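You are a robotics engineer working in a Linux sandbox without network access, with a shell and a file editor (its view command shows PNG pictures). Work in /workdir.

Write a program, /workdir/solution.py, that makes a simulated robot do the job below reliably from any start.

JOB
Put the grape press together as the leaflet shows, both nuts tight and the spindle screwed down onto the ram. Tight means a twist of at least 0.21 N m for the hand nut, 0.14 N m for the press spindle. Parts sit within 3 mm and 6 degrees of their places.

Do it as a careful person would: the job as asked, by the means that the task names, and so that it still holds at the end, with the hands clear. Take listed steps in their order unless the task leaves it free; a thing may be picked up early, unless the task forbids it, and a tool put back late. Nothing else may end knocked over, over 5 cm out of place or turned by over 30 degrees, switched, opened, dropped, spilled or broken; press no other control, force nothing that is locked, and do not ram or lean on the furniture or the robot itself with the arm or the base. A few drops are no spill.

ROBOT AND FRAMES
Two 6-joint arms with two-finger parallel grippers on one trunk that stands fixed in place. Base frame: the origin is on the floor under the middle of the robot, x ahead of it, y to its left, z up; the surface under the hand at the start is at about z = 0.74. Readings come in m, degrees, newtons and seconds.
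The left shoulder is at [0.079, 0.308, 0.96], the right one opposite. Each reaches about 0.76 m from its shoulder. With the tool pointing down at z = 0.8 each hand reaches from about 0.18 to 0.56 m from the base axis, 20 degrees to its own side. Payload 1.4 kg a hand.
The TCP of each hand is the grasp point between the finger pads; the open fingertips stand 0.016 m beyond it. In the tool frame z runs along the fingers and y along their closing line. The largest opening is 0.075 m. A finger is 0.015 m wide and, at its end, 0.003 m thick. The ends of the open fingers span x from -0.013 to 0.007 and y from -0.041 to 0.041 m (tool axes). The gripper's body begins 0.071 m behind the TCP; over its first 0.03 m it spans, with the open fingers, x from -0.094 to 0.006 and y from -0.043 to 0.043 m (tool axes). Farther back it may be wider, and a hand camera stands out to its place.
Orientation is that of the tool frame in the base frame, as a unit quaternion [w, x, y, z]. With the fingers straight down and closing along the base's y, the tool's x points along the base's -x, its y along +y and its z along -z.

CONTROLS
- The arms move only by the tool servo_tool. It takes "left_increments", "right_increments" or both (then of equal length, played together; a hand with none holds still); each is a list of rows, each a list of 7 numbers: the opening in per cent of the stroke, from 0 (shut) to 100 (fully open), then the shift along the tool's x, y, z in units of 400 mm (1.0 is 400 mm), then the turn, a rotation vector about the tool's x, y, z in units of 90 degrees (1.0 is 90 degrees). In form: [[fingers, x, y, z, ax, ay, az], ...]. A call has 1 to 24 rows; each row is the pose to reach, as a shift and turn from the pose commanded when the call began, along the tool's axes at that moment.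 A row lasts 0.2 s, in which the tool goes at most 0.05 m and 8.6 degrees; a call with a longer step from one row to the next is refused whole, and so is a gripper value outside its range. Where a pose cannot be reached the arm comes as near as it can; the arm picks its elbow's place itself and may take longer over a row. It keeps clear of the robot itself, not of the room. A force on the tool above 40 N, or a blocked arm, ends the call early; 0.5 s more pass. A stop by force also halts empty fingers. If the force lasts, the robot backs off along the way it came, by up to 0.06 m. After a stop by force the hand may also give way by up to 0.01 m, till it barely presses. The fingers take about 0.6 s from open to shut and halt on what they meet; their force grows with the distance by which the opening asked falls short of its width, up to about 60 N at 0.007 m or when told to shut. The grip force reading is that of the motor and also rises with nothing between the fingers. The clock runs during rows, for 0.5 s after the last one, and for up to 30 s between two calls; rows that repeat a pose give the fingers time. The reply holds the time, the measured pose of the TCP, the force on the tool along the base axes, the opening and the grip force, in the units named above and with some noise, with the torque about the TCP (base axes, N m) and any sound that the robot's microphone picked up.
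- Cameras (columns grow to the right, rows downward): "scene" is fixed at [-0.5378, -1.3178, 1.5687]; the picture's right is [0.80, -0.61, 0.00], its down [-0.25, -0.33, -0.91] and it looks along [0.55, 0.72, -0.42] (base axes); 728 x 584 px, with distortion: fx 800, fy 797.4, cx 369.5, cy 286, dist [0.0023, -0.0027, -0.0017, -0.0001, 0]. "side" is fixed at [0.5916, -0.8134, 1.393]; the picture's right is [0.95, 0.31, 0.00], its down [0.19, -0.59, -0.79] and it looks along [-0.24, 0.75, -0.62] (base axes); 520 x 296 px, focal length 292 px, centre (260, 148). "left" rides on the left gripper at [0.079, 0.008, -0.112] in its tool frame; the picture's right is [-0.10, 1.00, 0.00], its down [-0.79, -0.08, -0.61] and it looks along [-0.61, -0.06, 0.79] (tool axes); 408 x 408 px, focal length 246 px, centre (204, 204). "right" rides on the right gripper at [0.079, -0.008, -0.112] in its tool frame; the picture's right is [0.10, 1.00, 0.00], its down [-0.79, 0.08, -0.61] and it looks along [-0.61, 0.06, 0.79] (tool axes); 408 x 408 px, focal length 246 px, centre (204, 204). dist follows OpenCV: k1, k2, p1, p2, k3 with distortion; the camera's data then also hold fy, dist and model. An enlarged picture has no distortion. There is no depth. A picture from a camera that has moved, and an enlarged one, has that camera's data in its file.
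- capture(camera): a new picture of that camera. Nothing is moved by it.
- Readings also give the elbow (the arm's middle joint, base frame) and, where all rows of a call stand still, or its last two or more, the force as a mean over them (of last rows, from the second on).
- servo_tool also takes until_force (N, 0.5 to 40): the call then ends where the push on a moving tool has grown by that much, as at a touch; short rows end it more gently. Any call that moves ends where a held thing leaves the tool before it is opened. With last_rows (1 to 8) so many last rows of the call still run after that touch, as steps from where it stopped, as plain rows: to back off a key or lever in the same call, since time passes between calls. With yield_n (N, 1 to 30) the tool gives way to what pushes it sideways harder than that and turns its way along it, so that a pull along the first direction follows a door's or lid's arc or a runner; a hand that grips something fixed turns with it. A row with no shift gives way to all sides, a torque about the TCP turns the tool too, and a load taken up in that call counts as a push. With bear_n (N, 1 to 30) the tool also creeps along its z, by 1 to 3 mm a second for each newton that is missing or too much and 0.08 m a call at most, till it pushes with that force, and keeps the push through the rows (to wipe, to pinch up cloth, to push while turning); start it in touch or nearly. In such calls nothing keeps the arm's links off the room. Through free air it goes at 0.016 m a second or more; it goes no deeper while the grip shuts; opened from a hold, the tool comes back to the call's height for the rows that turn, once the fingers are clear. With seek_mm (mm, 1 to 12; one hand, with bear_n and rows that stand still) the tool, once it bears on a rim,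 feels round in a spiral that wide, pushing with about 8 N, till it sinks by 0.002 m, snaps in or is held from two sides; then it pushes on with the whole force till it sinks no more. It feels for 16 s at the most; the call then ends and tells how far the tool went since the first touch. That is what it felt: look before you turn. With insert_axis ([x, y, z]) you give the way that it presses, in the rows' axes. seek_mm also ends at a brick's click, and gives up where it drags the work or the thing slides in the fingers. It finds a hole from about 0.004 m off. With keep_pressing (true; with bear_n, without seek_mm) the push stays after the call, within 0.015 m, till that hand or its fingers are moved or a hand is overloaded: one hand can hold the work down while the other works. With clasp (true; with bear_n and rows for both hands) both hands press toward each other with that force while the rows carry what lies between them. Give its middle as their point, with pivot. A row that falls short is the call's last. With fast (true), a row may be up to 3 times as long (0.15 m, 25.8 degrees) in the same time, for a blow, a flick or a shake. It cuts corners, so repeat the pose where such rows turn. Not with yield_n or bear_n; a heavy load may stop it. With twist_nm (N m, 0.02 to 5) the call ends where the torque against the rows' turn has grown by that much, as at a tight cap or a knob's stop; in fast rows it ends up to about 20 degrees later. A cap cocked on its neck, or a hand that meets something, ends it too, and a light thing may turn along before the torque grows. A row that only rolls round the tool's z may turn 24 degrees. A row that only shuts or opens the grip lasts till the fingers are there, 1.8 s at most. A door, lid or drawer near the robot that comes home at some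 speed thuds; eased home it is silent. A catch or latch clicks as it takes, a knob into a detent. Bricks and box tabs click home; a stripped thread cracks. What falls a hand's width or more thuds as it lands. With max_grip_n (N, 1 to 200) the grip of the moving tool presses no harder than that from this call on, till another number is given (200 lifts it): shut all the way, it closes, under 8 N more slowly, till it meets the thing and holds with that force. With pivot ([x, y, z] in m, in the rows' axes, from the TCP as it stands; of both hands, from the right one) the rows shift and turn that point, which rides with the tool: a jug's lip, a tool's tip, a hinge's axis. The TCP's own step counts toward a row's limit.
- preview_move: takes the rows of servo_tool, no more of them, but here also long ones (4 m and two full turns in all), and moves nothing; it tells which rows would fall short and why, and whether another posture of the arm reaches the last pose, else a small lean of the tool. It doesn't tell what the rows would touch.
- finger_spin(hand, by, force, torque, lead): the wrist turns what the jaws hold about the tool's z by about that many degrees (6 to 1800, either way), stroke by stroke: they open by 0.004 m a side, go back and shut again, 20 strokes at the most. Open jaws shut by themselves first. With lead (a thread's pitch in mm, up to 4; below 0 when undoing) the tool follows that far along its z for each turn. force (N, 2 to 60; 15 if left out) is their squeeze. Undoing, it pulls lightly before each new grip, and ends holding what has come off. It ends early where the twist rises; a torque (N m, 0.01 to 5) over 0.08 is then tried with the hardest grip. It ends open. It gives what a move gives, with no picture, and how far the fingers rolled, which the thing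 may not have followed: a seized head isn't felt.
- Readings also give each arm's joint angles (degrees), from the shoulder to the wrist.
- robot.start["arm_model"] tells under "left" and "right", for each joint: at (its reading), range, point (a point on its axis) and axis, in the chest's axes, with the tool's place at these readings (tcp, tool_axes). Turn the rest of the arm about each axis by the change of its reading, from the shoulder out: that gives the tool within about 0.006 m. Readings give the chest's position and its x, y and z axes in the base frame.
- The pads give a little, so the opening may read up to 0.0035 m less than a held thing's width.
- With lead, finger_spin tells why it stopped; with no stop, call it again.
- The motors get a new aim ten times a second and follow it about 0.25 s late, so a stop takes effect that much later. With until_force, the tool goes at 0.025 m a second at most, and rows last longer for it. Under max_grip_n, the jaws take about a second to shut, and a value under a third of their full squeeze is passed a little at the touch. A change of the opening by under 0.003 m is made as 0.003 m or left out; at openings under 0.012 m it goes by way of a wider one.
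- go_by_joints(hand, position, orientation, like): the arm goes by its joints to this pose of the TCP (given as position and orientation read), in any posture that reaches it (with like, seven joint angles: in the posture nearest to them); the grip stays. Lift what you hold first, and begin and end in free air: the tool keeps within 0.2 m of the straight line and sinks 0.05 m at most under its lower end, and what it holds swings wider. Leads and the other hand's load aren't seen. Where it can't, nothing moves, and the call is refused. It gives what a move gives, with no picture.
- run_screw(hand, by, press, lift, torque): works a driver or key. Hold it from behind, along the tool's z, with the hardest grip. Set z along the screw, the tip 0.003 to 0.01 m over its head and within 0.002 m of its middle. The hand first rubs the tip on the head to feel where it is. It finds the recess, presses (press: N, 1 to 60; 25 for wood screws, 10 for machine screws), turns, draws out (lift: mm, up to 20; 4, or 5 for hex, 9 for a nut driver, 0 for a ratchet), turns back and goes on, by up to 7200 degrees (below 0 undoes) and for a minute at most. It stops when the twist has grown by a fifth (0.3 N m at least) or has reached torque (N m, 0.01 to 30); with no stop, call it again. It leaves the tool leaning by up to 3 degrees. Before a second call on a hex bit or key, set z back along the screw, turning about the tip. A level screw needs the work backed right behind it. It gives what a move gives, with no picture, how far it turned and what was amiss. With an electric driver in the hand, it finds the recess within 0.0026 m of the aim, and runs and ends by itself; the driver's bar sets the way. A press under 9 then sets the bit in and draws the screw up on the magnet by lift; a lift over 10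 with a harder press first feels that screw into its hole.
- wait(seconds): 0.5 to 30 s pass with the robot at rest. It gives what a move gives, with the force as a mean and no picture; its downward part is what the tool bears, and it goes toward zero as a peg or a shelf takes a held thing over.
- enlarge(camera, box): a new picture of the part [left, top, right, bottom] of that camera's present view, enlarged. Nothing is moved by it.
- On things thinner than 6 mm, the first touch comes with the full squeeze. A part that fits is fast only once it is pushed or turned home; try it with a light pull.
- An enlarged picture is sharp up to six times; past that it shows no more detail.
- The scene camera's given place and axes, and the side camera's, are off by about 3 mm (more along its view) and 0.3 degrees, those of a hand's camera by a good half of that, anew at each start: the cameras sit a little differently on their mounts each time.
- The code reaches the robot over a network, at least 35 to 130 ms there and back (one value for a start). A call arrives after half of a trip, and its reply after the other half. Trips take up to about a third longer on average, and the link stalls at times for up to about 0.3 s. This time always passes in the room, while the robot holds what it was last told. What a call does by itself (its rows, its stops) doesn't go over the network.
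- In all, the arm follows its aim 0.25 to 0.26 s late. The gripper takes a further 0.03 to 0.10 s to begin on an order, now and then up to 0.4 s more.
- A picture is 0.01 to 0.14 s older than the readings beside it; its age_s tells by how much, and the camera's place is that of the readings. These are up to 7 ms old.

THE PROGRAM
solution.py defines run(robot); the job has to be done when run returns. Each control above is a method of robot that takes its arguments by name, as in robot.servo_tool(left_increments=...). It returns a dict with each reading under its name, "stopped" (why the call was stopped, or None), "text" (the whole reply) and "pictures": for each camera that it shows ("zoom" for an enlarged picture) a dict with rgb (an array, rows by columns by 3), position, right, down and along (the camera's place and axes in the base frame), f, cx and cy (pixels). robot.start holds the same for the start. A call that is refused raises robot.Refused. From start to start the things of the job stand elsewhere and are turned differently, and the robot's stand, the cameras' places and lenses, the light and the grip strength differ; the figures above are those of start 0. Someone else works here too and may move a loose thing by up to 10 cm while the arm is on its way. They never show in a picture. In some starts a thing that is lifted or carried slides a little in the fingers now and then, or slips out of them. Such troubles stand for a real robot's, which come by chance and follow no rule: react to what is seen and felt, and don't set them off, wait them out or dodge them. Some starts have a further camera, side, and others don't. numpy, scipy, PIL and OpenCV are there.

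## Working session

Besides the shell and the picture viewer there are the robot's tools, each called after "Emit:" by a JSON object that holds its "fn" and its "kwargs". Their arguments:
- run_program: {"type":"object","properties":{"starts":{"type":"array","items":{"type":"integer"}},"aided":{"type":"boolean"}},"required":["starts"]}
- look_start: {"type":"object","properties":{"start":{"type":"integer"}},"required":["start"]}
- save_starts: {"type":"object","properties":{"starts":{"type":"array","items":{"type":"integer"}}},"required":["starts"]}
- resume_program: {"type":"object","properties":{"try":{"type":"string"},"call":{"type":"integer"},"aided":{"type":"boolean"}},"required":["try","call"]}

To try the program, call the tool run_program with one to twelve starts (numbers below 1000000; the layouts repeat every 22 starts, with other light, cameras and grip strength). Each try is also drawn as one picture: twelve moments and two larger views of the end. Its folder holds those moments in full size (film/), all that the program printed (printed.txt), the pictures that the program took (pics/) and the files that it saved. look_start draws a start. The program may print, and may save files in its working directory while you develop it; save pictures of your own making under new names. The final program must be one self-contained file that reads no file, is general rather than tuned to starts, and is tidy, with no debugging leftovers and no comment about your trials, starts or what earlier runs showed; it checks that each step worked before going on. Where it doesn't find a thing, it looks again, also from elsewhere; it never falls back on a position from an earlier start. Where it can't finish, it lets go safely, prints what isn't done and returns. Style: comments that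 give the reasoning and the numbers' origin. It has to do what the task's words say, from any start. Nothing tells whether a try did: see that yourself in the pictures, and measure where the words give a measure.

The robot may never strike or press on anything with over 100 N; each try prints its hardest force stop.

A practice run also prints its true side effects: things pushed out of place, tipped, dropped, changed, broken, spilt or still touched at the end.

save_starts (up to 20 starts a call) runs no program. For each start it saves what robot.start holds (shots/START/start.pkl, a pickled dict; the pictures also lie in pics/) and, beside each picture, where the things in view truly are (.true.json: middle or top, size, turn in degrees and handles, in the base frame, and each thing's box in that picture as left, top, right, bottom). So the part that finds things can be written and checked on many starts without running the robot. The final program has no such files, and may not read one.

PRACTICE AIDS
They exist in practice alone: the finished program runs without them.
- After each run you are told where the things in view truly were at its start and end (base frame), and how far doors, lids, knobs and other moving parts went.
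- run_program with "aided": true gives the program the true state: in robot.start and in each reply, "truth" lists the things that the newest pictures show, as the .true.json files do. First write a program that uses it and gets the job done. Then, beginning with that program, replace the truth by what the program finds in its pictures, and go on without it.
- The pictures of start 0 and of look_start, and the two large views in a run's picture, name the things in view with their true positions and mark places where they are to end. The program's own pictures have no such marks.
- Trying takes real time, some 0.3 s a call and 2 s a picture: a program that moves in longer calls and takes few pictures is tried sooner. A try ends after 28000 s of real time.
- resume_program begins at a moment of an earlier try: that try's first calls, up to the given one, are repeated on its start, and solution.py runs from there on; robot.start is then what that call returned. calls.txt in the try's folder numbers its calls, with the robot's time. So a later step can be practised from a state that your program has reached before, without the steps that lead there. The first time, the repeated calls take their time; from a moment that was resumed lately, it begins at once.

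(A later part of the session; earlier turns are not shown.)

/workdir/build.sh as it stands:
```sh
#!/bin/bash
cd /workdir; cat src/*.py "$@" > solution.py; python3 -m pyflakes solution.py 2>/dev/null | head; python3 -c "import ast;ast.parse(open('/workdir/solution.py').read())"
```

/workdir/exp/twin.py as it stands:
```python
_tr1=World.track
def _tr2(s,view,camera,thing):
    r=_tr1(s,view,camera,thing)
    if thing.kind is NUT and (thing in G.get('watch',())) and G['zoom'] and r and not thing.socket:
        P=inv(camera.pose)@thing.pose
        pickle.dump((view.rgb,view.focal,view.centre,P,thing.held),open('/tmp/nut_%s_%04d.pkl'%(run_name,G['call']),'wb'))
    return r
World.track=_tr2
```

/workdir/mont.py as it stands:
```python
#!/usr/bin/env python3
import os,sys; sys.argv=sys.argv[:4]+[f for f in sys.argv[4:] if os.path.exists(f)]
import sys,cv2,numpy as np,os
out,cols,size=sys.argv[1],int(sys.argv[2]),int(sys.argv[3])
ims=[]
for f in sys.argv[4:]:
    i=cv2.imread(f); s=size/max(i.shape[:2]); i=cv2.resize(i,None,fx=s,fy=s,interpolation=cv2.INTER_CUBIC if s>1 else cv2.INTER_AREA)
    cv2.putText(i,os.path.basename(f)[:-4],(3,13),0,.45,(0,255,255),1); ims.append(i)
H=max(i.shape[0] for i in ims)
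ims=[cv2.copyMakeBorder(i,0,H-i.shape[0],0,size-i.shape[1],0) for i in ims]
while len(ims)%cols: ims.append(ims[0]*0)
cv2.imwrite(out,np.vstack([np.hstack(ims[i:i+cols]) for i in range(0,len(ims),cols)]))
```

```bash
cd /workdir && export OMP_NUM_THREADS=1 OPENBLAS_NUM_THREADS=1; (SNAP=0314 python3 exp/bench.py 036_start12 314 350; sed -E 's/ +/ /g' /tmp/b_036_start12/say.txt | tail -6 | cut -c1-220; SNAP=1297 python3 exp/bench.py 036_start12 1297 1318; sed -E 's/ +/ /g' /tmp/b_036_start12/say.txt | cut -c1-220;) > /tmp/o1 & (SNAP=0496 python3 exp/bench.py 036_start0 496 556; sed -E 's/ +/ /g' /tmp/b_036_start0/say.txt | tail -4 | cut -c1-220) > /tmp/o2; wait; cat /tmp/o1 /tmp/o2; python3 mont.py mine/m.png 3 500 runs/036_start12/ov0333.jpg /tmp/b_036_start12/ov0333.jpg /tmp/b_036_start12/ov0338.jpg
```

```text
5 s
[327] PICK ram
[330] study ram ok 0.77/0.91/1.00 d1.2, z:ram ok 0.80/0.90/1.00 d1.2 tilt0
[334] study pan no 0.09/0.79/0.75 d0.0, ram ok 0.78/0.94/1.00 d0.4, z:pan ok 0.09/0.94/0.76 d0.5, z:ram ok 0.79/0.94/1.00 d0.3 miss(-2.3 1.2 83.9|-0.9 1.1 0.0) err[-0.8 -3. -0.2] t2
[339] study pan ok 0.11/0.97/0.87 d0.7, ram ok 0.78/0.91/1.00 d0.2, z:pan ok 0.08/0.95/0.79 d0.2, z:ram ok 0.80/0.91/1.00 d0.1 miss(1.0 3.6 76.8|-0.8 0.6 0.0) err[-0.8 -2.2 -0.4] t2
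[343] study pan ok 0.14/0.89/0.94 d1.0, ram ok 0.47/0.92/0.99 d0.1, z:pan ok 0.06/0.97/0.89 d0.0, z:ram ok 0.46/0.87/0.99 d0.1 miss(-3.0 4.6 12.6|-0.7 1.2 0.0) err[-0.6 -1.5 -0.5] t2
[349] study pan ok 0.15/0.84/0.97 d0.3, ram ok 0.35/0.95/0.98 d0.1, z:pan ok 0.05/0.88/0.89 d0.0, z:ram ok 0.35/0.91/0.98 d0.0 miss(-1.8 1.1 3.1|-0.5 0.7 0.0) err[-0.2 -2.2 -1. ] t2
4 s
[1304] study nut ok 1.00/0.83/0.99 d1.0, z:nut ok 1.00/0.81/0.99 d0.3 tilt90
[1307] study nut ok 1.00/0.82/0.99 d0.2, z:nut ok 1.00/0.87/0.99 d0.6 tilt90
[1309] PICK nut
[1312] study nut ok 0.91/0.82/0.99 d0.7, z:nut ok 0.91/0.76/0.99 d0.4 tilt90
[1317] study pan ok 0.31/0.80/0.78 d6.6, nut ok 0.88/0.81/0.99 d0.2, z:pan ok 0.25/0.85/0.98 d0.3, z:nut ok 0.88/0.83/0.99 d0.3 miss(0.2 0.4 36.5|0.6 0.1 0.0) err[-0.9 -0.6 -3.6] t177
[1320] study pan ok 0.32/0.89/0.99 d0.2, nut ok 0.84/0.93/0.99 d0.8, z:pan ok 0.25/0.85/0.98 d0.1, z:nut ok 0.82/0.83/0.99 d0.1 miss(0.5 0.6 27.1|0.6 0.7 0.0) err[-0.5 -0.4 -5. ] t177
40 s
[538] study cros ok 0.76/0.91/0.45 d0.0, z:cros ok 0.75/0.92/0.43 d0.0 miss(1.0 -0.2 47.4|0.3 0.1 -0.4) err[-0.8 0.2 -0.6] t0
[545] RELEASE crossbar
[550] study pan no 0.19/0.66/0.71 d0.0, cros ok 0.79/0.97/0.65 d0.9, z:pan no 0.10/0.66/0.40 d0.0, z:cros ok 0.79/1.00/0.63 d0.1 miss(1.5 -0.2 0.2|-0.4 0.1 0.0) err[-1.3 0.1 -0.8] t0
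[554] study cros ok 0.71/0.98/0.89 d0.2, z:cros ok 0.71/1.00/0.87 d0.3 tilt0
```

View /workdir/mine/m.png

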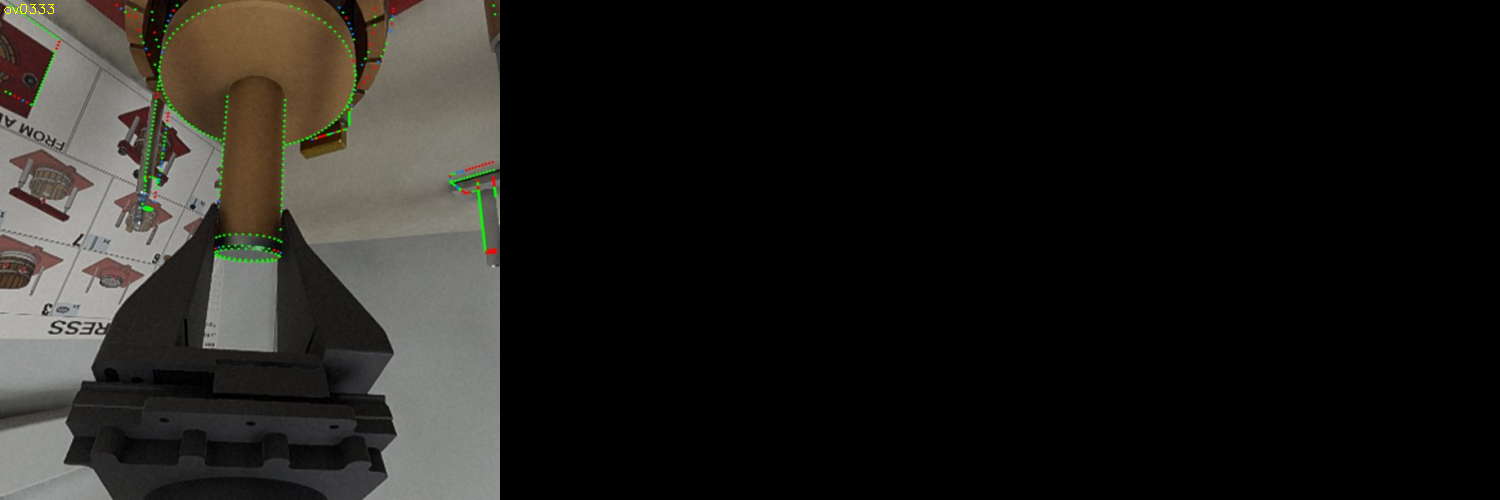

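```bash
cd /workdir && export OMP_NUM_THREADS=1 OPENBLAS_NUM_THREADS=1; echo "Thing.strayed=True
_ti0=World.look
def _lk(s,*a):
    for t in s.things: t.strayed=True
    return _ti0(s,*a)
World.look=_lk" > exp/twin.py; (SNAP=1297 python3 exp/bench.py 036_start12 1297 1326 exp/twin.py; sed -E 's/ +/ /g' /tmp/b_036_start12/say.txt | cut -c1-200;) > /tmp/o1 & (for a in "036_start13 0758 780" "036_start13 0565 600" "036_start0 1111 1160" "036_start0 1301 1345" "033_start15 $(grep 'GOAL nut' runs/033_start15/say.txt | head -1 | tr -d '[]' | cut -d' ' -f1) 0"; do set -- $a; hi=$3; [ $hi = 0 ] && hi=$(($2+30)); SNAP=$2 python3 exp/bench.py $1 $((10#$2)) $hi exp/twin.py; grep -c study /tmp/b_$1/say.txt; grep TROUBLE /tmp/b_$1/say.txt; done) > /tmp/o2; wait; cat /tmp/o1 /tmp/o2
```

```text
T1304 the nut lies the other way round
T1312 the nut lies the other way round
8 s
[1304] TROUBLE the nut lies the other way round
[1304] study nut ok 1.00/0.83/0.99 d1.0, z:nut ok 1.00/0.81/0.99 d0.3 tilt90
[1307] study nut ok 1.00/0.92/1.00 d2.1, z:nut ok 1.00/0.78/1.00 d0.4 tilt90
[1309] PICK nut
[1312] TROUBLE the nut lies the other way round
[1312] study nut ok 0.93/0.91/0.99 d16.6, z:nut ok 0.90/0.82/0.99 d0.5 tilt90
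[1317] study pan ok 0.31/0.80/0.78 d6.8, nut ok 0.87/0.89/1.00 d1.5, z:pan ok 0.25/0.84/0.98 d0.6, z:nut ok 0.87/0.78/1.00 d0.3 miss(-0.7 0.0 56.6|-32.3 -173.5 0.0) err[ 0.1 -1.3 -1.2] t177
[1320] study pan ok 0.32/0.90/0.99 d0.2, nut ok 0.86/0.83/1.00 d0.1, z:pan ok 0.25/0.85/0.98 d0.0, z:nut ok 0.85/0.79/1.00 d0.2 miss(-0.5 -0.4 48.2|-32.2 -174.0 -0.0) err[-0.1 -0.8 -1.7] t177
[1325] study pan ok 0.32/0.87/0.99 d0.7, nut ok 0.86/0.81/1.00 d0.1, z:pan ok 0.24/0.84/0.98 d0.1, z:nut ok 0.85/0.80/1.00 d0.1 miss(-0.0 -0.7 39.8|-9.1 -175.9 0.0) err[-0.2 -0.6 -1.1] t178
3 s
3
3 s
6
4 s
7
9 s
7
3 s
6
```

```bash
cd /workdir && python3 exp/mkdrop.py 12:nut 25:spindle 26:half 31:nut && ./build.sh exp/dbg.py exp/drop.py
```

```text
{(0.36, 0.22, 0.96, 0.32, -0.09, 0.96): ['nut'], (0.24, 0.49, 1.01, 0.28, -0.43, 0.96): ['spindle'], (0.26, 0.46, 0.96, 0.31, -0.11, 0.96): ['half'], (0.27, 0.35, 1.02, 0.31, -0.36, 0.96): ['nut']}
```

Emit:
{"fn": "run_program", "kwargs": {"starts": [12,13,25,26,29,31,37,38], "aided": true}}

```text
start 12: the program ran to its end; ended at 2128 s after 1181 calls; force stops 0; side effects: none; picture: runs/037_start12/film.png
truly, at the start (base frame, m): press pan middle [0.41, 0.132, 0.825], turned 8.0 degrees; strainer dish middle [0.228, 0.376, 0.748], turned -171.0 degrees; basket half middle [0.431, 0.327, 0.782], turned 73.0 degrees; basket half middle [0.466, 0.502, 0.782], turned -17.0 degrees; brass staple middle [0.306, -0.229, 0.759], turned 18.0 degrees; spacer tube middle [0.207, 0.546, 0.812], turned -70.0 degrees; brass staple middle [0.275, -0.199, 0.759], turned 179.0 degrees; spacer tube middle [0.273, 0.571, 0.812], turned -70.0 degrees; press ram middle [0.371, -0.342, 0.79], turned 178.0 degrees; crossbar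 middle [0.204, -0.187, 0.751], turned 98.0 degrees; hand nut middle [0.208, 0.123, 0.749], turned 71.0 degrees; hand nut middle [0.369, -0.169, 0.749], turned 158.0 degrees; press spindle middle [0.553, -0.106, 0.757], turned 112.0 degrees; press parts holder middle [0.445, -0.12, 0.76], turned -90.0 degrees; press leaflet middle [0.672, 0.204, 0.873], turned -86.0 degrees; spacer holder middle [0.24, 0.559, 0.765], turned -70.0 degrees
truly, at the end (base frame, m): press pan middle [0.41, 0.132, 0.825], turned 8.0 degrees; strainer dish middle [0.409, 0.146, 0.761], turned 140.0 degrees; basket half middle [0.44, 0.151, 0.795], turned 7.0 degrees; basket half middle [0.376, 0.144, 0.795], turned -172.0 degrees; brass staple middle [0.419, 0.073, 0.828], turned 6.0 degrees; spacer tube middle [0.507, 0.16, 0.809], turned -176.0 degrees; brass staple middle [0.399, 0.224, 0.828], turned -174.0 degrees; spacer tube middle [0.309, 0.133, 0.809], turned -151.0 degrees; press ram middle [0.406, 0.147, 0.806], turned -173.0 degrees; crossbar middle [0.407, 0.147, 0.877], turned -172.0 degrees; hand nut middle [0.309, 0.133, 0.897], turned 40.0 degrees; hand nut middle [0.507, 0.159, 0.897], turned 71.0 degrees; press spindle middle [0.407, 0.147, 0.897], turned 84.0 degrees; spacer holder middle [0.24, 0.559, 0.765], turned -70.0 degrees
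T315 something has been moved
DROP 579 nut
T581 dropped
DROP 604 nut
T606 dropped
T616 the nut lies the other way round
The press is put together, with the nuts and the spindle tight.
302 MB calls 1181 real 2582 cpu 571 sim 2128

start 13: the program ran to its end; ended at 1904 s after 1131 calls; force stops 0; side effects: none; picture: runs/037_start13/film.png
truly, at the start (base frame, m): press pan middle [0.443, 0.024, 0.825], turned -172.0 degrees; strainer dish middle [0.321, 0.235, 0.748], turned 69.0 degrees; basket half middle [0.527, 0.27, 0.782], turned 81.0 degrees; basket half middle [0.56, 0.397, 0.782], turned -110.0 degrees; brass staple middle [0.254, -0.091, 0.759], turned 149.0 degrees; spacer tube middle [0.284, 0.4, 0.812], turned -115.0 degrees; brass staple middle [0.598, -0.144, 0.759], turned -42.0 degrees; spacer tube middle [0.347, 0.37, 0.812], turned -115.0 degrees; press ram middle [0.377, -0.29, 0.79], turned 1.0 degrees; crossbar middle [0.281, -0.336, 0.751], turned -96.0 degrees; hand nut middle [0.326, -0.154, 0.749], turned -137.0 degrees; hand nut middle [0.358, -0.472, 0.749], turned -141.0 degrees; press spindle middle [0.71, -0.389, 0.757], turned -32.0 degrees; spacer holder middle [0.315, 0.385, 0.765], turned -115.0 degrees; press parts holder middle [0.545, -0.27, 0.76], turned -90.0 degrees
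truly, at the end (base frame, m): press pan middle [0.443, 0.024, 0.825], turned -172.0 degrees; strainer dish middle [0.446, 0.011, 0.761], turned -134.0 degrees; basket half middle [0.477, 0.015, 0.795], turned 8.0 degrees; basket half middle [0.413, 0.006, 0.795], turned -173.0 degrees; brass staple middle [0.455, -0.066, 0.828], turned -172.0 degrees; spacer tube middle [0.544, 0.023, 0.809], turned -126.0 degrees; brass staple middle [0.435, 0.086, 0.828], turned 7.0 degrees; spacer tube middle [0.345, -0.003, 0.809], turned -155.0 degrees; press ram middle [0.445, 0.009, 0.806], turned 36.0 degrees; crossbar middle [0.444, 0.01, 0.877], turned -172.0 degrees; hand nut middle [0.346, -0.003, 0.897], turned 62.0 degrees; hand nut middle [0.544, 0.023, 0.897], turned -79.0 degrees; press spindle middle [0.444, 0.01, 0.897], turned 8.0 degrees; spacer holder middle [0.316, 0.385, 0.765], turned -115.0 degrees
The press is put together, with the nuts and the spindle tight.
293 MB calls 1131 real 2259 cpu 288 sim 1904

start 25: the program ran to its end; ended at 2217 s after 1292 calls; force stops 0; side effects: none; picture: runs/037_start25/film.png
truly, at the start (base frame, m): press pan middle [0.501, 0.13, 0.825], turned -90.0 degrees; strainer dish middle [0.386, 0.334, 0.748], turned -80.0 degrees; basket half middle [0.631, 0.351, 0.782], turned 114.0 degrees; basket half middle [0.637, 0.526, 0.782], turned -143.0 degrees; brass staple middle [0.631, 0.231, 0.759], turned -98.0 degrees; spacer tube middle [0.343, 0.497, 0.812], turned -113.0 degrees; brass staple middle [0.584, -0.328, 0.759], turned 93.0 degrees; spacer tube middle [0.407, 0.47, 0.812], turned -113.0 degrees; press ram middle [0.49, -0.07, 0.79], turned -92.0 degrees; crossbar middle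 [0.333, 0.095, 0.751], turned 74.0 degrees; hand nut middle [0.364, -0.175, 0.749], turned 170.0 degrees; hand nut middle [0.312, -0.104, 0.749], turned -55.0 degrees; press spindle middle [0.552, -0.195, 0.781], turned 35.0 degrees; spacer holder middle [0.375, 0.483, 0.765], turned -113.0 degrees
truly, at the end (base frame, m): press pan middle [0.501, 0.13, 0.825], turned -90.0 degrees; strainer dish middle [0.515, 0.13, 0.761], turned 157.0 degrees; basket half middle [0.514, 0.161, 0.795], turned 90.0 degrees; basket half middle [0.514, 0.098, 0.795], turned -90.0 degrees; brass staple middle [0.591, 0.13, 0.828], turned -92.0 degrees; spacer tube middle [0.515, 0.03, 0.809], turned 172.0 degrees; brass staple middle [0.439, 0.129, 0.828], turned 89.0 degrees; spacer tube middle [0.515, 0.23, 0.809], turned -158.0 degrees; press ram middle [0.515, 0.13, 0.806], turned -64.0 degrees; crossbar middle [0.515, 0.131, 0.877], turned 90.0 degrees; hand nut middle [0.515, 0.03, 0.897], turned -150.0 degrees; hand nut middle [0.515, 0.23, 0.897], turned -40.0 degrees; press spindle middle [0.515, 0.131, 0.897], turned 176.0 degrees; spacer holder middle [0.375, 0.483, 0.765], turned -113.0 degrees
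T812 the right arm was stopped: stopped in row 8 (right hand): the held thing left the tool; the commanded pose is now the measured one
T821 the nut lies the other way round
DROP 1128 spindle
T1130 dropped
The press is put together, with the nuts and the spindle tight.
259 MB calls 1292 real 2547 cpu 400 sim 2217

start 26: the program ran to its end; ended at 1231 s after 361 calls; force stops 0; side effects: none; picture: runs/037_start26/film.png
truly, at the start (base frame, m): press pan middle [0.357, 0.02, 0.825], turned -108.0 degrees; strainer dish middle [0.324, 0.305, 0.748], turned -84.0 degrees; basket half middle [0.539, 0.243, 0.782], turned 87.0 degrees; basket half middle [0.59, 0.38, 0.782], turned 93.0 degrees; brass staple middle [0.526, 0.157, 0.759], turned 179.0 degrees; spacer tube middle [0.31, 0.445, 0.812], turned -78.0 degrees; brass staple middle [0.52, -0.02, 0.759], turned -126.0 degrees; spacer tube middle [0.378, 0.46, 0.812], turned -78.0 degrees; press ram middle [0.414, -0.222, 0.79], turned -75.0 degrees; crossbar middle [0.415, -0.429, 0.751], turned 101.0 degrees; hand nut middle [0.63, -0.288, 0.749], turned 136.0 degrees; hand nut middle [0.284, -0.296, 0.749], turned -114.0 degrees; press spindle middle [0.64, 0.043, 0.757], turned 91.0 degrees; spacer holder middle [0.344, 0.452, 0.765], turned -78.0 degrees; press parts holder middle [0.545, -0.22, 0.76], turned -90.0 degrees
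truly, at the end (base frame, m): press pan middle [0.357, 0.02, 0.825], turned -108.0 degrees; strainer dish middle [0.37, 0.016, 0.761], turned -83.0 degrees; basket half middle [0.36, -0.015, 0.795], turned -108.0 degrees; basket half middle [0.379, 0.047, 0.795], turned 72.0 degrees; brass staple middle [0.54, 0.144, 0.746], turned -155.0 degrees; spacer tube middle [0.31, 0.445, 0.812], turned -78.0 degrees; brass staple middle [0.525, -0.049, 0.746], turned -108.0 degrees; spacer tube middle [0.378, 0.46, 0.812], turned -78.0 degrees; press ram middle [0.414, -0.222, 0.79], turned -75.0 degrees; crossbar middle [0.415, -0.429, 0.751], turned 101.0 degrees; hand nut middle [0.63, -0.288, 0.749], turned 136.0 degrees; hand nut middle [0.284, -0.296, 0.749], turned -114.0 degrees; press spindle middle [0.673, 0.056, 0.757], turned 26.0 degrees; spacer holder middle [0.344, 0.452, 0.765], turned -78.0 degrees
T100 the basket half isn't seen where it should be
DROP 124 basket half
T126 dropped
DROP 147 basket half
T149 dropped
T160 something has been moved
T286 the staple isn't seen where it should be
T296 something has been moved
T302 something has been moved
T324 no room for the hand at the staple
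T326 no room for the hand at the staple
T328 no room for the hand at the staple
T330 no room for the hand at the staple
T332 no room for the hand at the staple
T334 no room for the hand at the staple
T336 no room for the hand at the staple
T338 no room for the hand at the staple
T340 no room for the hand at the staple
T342 no room for the hand at the staple
T344 no room for the hand at the staple
T344 no room for the hand at the staple
T346 no room for the hand at the staple
T348 no room for the hand at the staple
Not done: staple, staple, ram, spacer tube, spacer tube, crossbar, nut, nut, spindle; no room for the hand at the staple.
303 MB calls 361 real 2674 cpu 1286 sim 1231

start 29: the program ran to its end; ended at 1870 s after 1084 calls; force stops 0; side effects: none; picture: runs/037_start29/film.png
truly, at the start (base frame, m): press pan middle [0.341, 0.064, 0.825], turned 9.0 degrees; strainer dish middle [0.274, 0.295, 0.748], turned -171.0 degrees; basket half middle [0.46, 0.282, 0.782], turned -112.0 degrees; basket half middle [0.274, 0.531, 0.782], turned -91.0 degrees; brass staple middle [0.537, -0.021, 0.759], turned 38.0 degrees; spacer tube middle [0.255, 0.416, 0.812], turned -97.0 degrees; brass staple middle [0.409, -0.343, 0.759], turned 150.0 degrees; spacer tube middle [0.324, 0.407, 0.812], turned -97.0 degrees; press ram middle [0.387, -0.181, 0.79], turned 106.0 degrees; crossbar middle [0.251, -0.251, 0.751], turned -71.0 degrees; hand nut middle [0.352, -0.391, 0.749], turned 44.0 degrees; hand nut middle [0.395, -0.464, 0.749], turned 103.0 degrees; press spindle middle [0.56, -0.283, 0.757], turned -130.0 degrees; spacer holder middle [0.289, 0.412, 0.765], turned -97.0 degrees; press parts holder middle [0.495, -0.22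, 0.76], turned -90.0 degrees
truly, at the end (base frame, m): press pan middle [0.341, 0.064, 0.825], turned 9.0 degrees; strainer dish middle [0.339, 0.079, 0.761], turned -26.0 degrees; basket half middle [0.307, 0.074, 0.795], turned -171.0 degrees; basket half middle [0.371, 0.083, 0.795], turned 9.0 degrees; brass staple middle [0.328, 0.155, 0.828], turned 8.0 degrees; spacer tube middle [0.24, 0.063, 0.809], turned -166.0 degrees; brass staple middle [0.351, 0.003, 0.828], turned -170.0 degrees; spacer tube middle [0.437, 0.093, 0.809], turned -166.0 degrees; press ram middle [0.338, 0.078, 0.806], turned 128.0 degrees; crossbar middle [0.338, 0.079, 0.877], turned 9.0 degrees; hand nut middle [0.24, 0.063, 0.897], turned 97.0 degrees; hand nut middle [0.438, 0.093, 0.897], turned 141.0 degrees; press spindle middle [0.338, 0.079, 0.897], turned 128.0 degrees; spacer holder middle [0.289, 0.412, 0.765], turned -97.0 degrees
T173 the basket half isn't seen where it should be
T917 the right arm doesn't reach
T921 the spindle isn't seen where it should be
The press is put together, with the nuts and the spindle tight.
290 MB calls 1084 real 2517 cpu 480 sim 1870

start 31: the program ran to its end; ended at 2185 s after 1310 calls; force stops 0; side effects: none; picture: runs/037_start31/film.png
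truly, at the start (base frame, m): press pan middle [0.489, 0.253, 0.825], turned 0.0 degrees; strainer dish middle [0.285, 0.413, 0.748], turned 74.0 degrees; basket half middle [0.487, 0.407, 0.782], turned 91.0 degrees; basket half middle [0.502, 0.596, 0.782], turned -12.0 degrees; brass staple middle [0.6, -0.143, 0.759], turned -27.0 degrees; spacer tube middle [0.306, 0.565, 0.812], turned -88.0 degrees; brass staple middle [0.46, 0.039, 0.759], turned 18.0 degrees; spacer tube middle [0.376, 0.568, 0.812], turned -88.0 degrees; press ram middle [0.41, -0.1, 0.79], turned 50.0 degrees; crossbar middle [0.314, 0.149, 0.751], turned -90.0 degrees; hand nut middle [0.286, -0.285, 0.749], turned 141.0 degrees; hand nut middle [0.532, 0.088, 0.749], turned -2.0 degrees; press spindle middle [0.618, 0.092, 0.757], turned 129.0 degrees; spacer holder middle [0.341, 0.566, 0.765], turned -88.0 degrees; press parts holder middle [0.545, -0.07, 0.76], turned -90.0 degrees
truly, at the end (base frame, m): press pan middle [0.489, 0.253, 0.825], turned 0.0 degrees; strainer dish middle [0.49, 0.265, 0.761], turned 69.0 degrees; basket half middle [0.521, 0.267, 0.795], turned 0.0 degrees; basket half middle [0.456, 0.268, 0.795], turned 180.0 degrees; brass staple middle [0.489, 0.344, 0.828], turned 176.0 degrees; spacer tube middle [0.588, 0.266, 0.809], turned -124.0 degrees; brass staple middle [0.489, 0.191, 0.828], turned 177.0 degrees; spacer tube middle [0.389, 0.268, 0.809], turned -131.0 degrees; press ram middle [0.49, 0.268, 0.806], turned 115.0 degrees; crossbar middle [0.489, 0.267, 0.877], turned -1.0 degrees; hand nut middle [0.389, 0.268, 0.897], turned -118.0 degrees; hand nut middle [0.589, 0.266, 0.897], turned 128.0 degrees; press spindle middle [0.489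, 0.267, 0.897], turned -45.0 degrees; spacer holder middle [0.341, 0.567, 0.765], turned -88.0 degrees
T168 the left arm was stopped: stopped in row 12 (left hand): the held thing left the tool; the commanded pose is now the measured one
T309 the staple isn't seen where it should be
DROP 670 nut
T672 dropped
DROP 692 nut
T694 dropped
T766 the nut isn't seen where it should be
The press is put together, with the nuts and the spindle tight.
315 MB calls 1310 real 2890 cpu 629 sim 2185

start 37: the program ran to its end; ended at 2647 s after 1809 calls; force stops 0; side effects: none; picture: runs/037_start37/film.png
truly, at the start (base frame, m): press pan middle [0.257, 0.35, 0.825], turned -140.0 degrees; strainer dish middle [0.092, 0.502, 0.748], turned 132.0 degrees; basket half middle [0.26, 0.639, 0.782], turned -77.0 degrees; basket half middle [0.171, 0.814, 0.782], turned 0.0 degrees; brass staple middle [0.494, 0.108, 0.759], turned -39.0 degrees; spacer tube middle [-0.079, 0.566, 0.812], turned -21.0 degrees; brass staple middle [0.559, 0.114, 0.759], turned -87.0 degrees; spacer tube middle [-0.053, 0.631, 0.812], turned -21.0 degrees; press ram middle [0.445, 0.217, 0.79], turned 138.0 degrees; crossbar middle [0.364, 0.107, 0.751], turned -69.0 degrees; hand nut middle [0.574, 0.05, 0.749], turned -38.0 degrees; hand nut middle [0.552, 0.422, 0.749], turned -125.0 degrees; press spindle middle [0.404, 0.527, 0.757], turned 96.0 degrees; spacer holder middle [-0.066, 0.599, 0.765], turned -21.0 degrees; press leaflet middle [0.525, 0.68, 0.873], turned -41.0 degrees
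truly, at the end (base frame, m): press pan middle [0.273, 0.353, 0.825], turned -145.0 degrees; strainer dish middle [0.28, 0.342, 0.761], turned 81.0 degrees; basket half middle [0.307, 0.36, 0.795], turned 35.0 degrees; basket half middle [0.254, 0.323, 0.795], turned -145.0 degrees; brass staple middle [0.324, 0.278, 0.828], turned 35.0 degrees; spacer tube middle [0.362, 0.398, 0.809], turned -140.0 degrees; brass staple middle [0.236, 0.404, 0.828], turned 34.0 degrees; spacer tube middle [0.2, 0.284, 0.809], turned -63.0 degrees; press ram middle [0.28, 0.342, 0.806], turned -79.0 degrees; crossbar middle [0.28, 0.341, 0.877], turned 35.0 degrees; hand nut middle [0.363, 0.399, 0.897], turned 23.0 degrees; hand nut middle [0.199, 0.284, 0.897], turned -98.0 degrees; press spindle middle [0.28, 0.341, 0.897], turned 21.0 degrees; spacer holder middle [-0.066, 0.598, 0.765], turned -21.0 degrees
T465 the left arm was stopped: stopped in row 17 (left hand): the held thing left the tool; the commanded pose is now the measured one
T727 the spacer tube doesn't go down into its place
T952 the spacer tube doesn't go down into its place
T961 something holds the right arm up
T1009 the spacer tube doesn't go down into its place
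T1274 the nut isn't seen where it should be
The press is put together, with the nuts and the spindle tight.
287 MB calls 1809 real 2981 cpu 415 sim 2646

start 38: the program ran to its end; ended at 1934 s after 1134 calls; force stops 0; side effects: none; picture: runs/037_start38/film.png
truly, at the start (base frame, m): press pan middle [0.473, 0.052, 0.825], turned -11.0 degrees; strainer dish middle [0.273, 0.288, 0.748], turned -103.0 degrees; basket half middle [0.474, 0.242, 0.782], turned 81.0 degrees; basket half middle [0.458, 0.448, 0.782], turned -146.0 degrees; brass staple middle [0.345, -0.439, 0.759], turned 25.0 degrees; spacer tube middle [0.237, 0.438, 0.812], turned -101.0 degrees; brass staple middle [0.225, -0.326, 0.759], turned 14.0 degrees; spacer tube middle [0.305, 0.424, 0.812], turned -101.0 degrees; press ram middle [0.374, -0.164, 0.79], turned 100.0 degrees; crossbar middle [0.219, -0.117, 0.751], turned 100.0 degrees; hand nut middle [0.615, -0.132, 0.749], turned 146.0 degrees; hand nut middle [0.401, -0.347, 0.749], turned -108.0 degrees; press spindle middle [0.322, -0.336, 0.757], turned 42.0 degrees; spacer holder middle [0.271, 0.431, 0.765], turned -101.0 degrees; press parts holder middle [0.495, -0.22, 0.76], turned -90.0 degrees
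truly, at the end (base frame, m): press pan middle [0.473, 0.052, 0.825], turned -11.0 degrees; strainer dish middle [0.475, 0.066, 0.761], turned 83.0 degrees; basket half middle [0.507, 0.059, 0.795], turned -11.0 degrees; basket half middle [0.443, 0.073, 0.795], turned 169.0 degrees; brass staple middle [0.491, 0.141, 0.828], turned 165.0 degrees; spacer tube middle [0.573, 0.047, 0.809], turned -113.0 degrees; brass staple middle [0.461, -0.007, 0.828], turned -15.0 degrees; spacer tube middle [0.377, 0.086, 0.809], turned -173.0 degrees; press ram middle [0.475, 0.066, 0.806], turned 121.0 degrees; crossbar middle [0.474, 0.066, 0.877], turned -11.0 degrees; hand nut middle [0.377, 0.086, 0.897], turned 152.0 degrees; hand nut middle [0.573, 0.046, 0.897], turned -7.0 degrees; press spindle middle [0.474, 0.066, 0.897], turned 8.0 degrees; spacer holder middle [0.271, 0.431, 0.765], turned -101.0 degrees
The press is put together, with the nuts and the spindle tight.
264 MB calls 1134 real 2381 cpu 379 sim 1934
```

```bash
cd /workdir && wc -l src/*.py && ls runs | tail -12 && cat exp/brief.sh exp/heads.sh exp/ld.py
```

```text
   123 src/a_math.py
   292 src/b_arm.py
   355 src/c_shapes.py
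   319 src/d_vision.py
   138 src/e_kinds.py
   124 src/f_belief.py
   574 src/g_world.py
   305 src/h_plan.py
   397 src/i_work.py
   347 src/j_job.py
  2974 total
036_start27
036_start36
036_start6
036_start7
037_start12
037_start13
037_start25
037_start26
037_start29
037_start31
037_start37
037_start38
#!/bin/bash
# brief.sh RUN from to [width]
awk -v a=${2:-0} -v b=${3:-99999} '{n=substr($1,2)+0} n>=a && n<=b' /workdir/runs/$1/say.txt | sed -E 's/ ok [0-9.]+\/([0-9.]+)\/[0-9.]+ d/ \1 d/g; s/ +/ /g' | cut -c1-${4:-190}
#!/bin/bash
grep -E "DROP|DISH|PICK|PUT|GOAL|TROUBLE|STOP|SOUND|SCREW|TUG|LOSE|SURVEY|REFUSED" /workdir/runs/$1/say.txt | grep -v "missing \[\]" | sed -E 's/ +/ /g' | cut -c1-150 | head -${2:-60}
import glob,os,sys
os.chdir('/tmp')
exec(''.join(open(f).read() for f in sorted(glob.glob(os.environ.get('SRC','/workdir/src')+'/*.py')) if 'dbg' not in f)+open('/workdir/exp/dbg.py').read())
def load(run,call):
    class R: pass
    return restore(open('/workdir/runs/%s/job%04d.pkl'%(run,call),'rb').read(),R()),pickle.load(open('/workdir/runs/%s/log.pkl'%run,'rb'))
```

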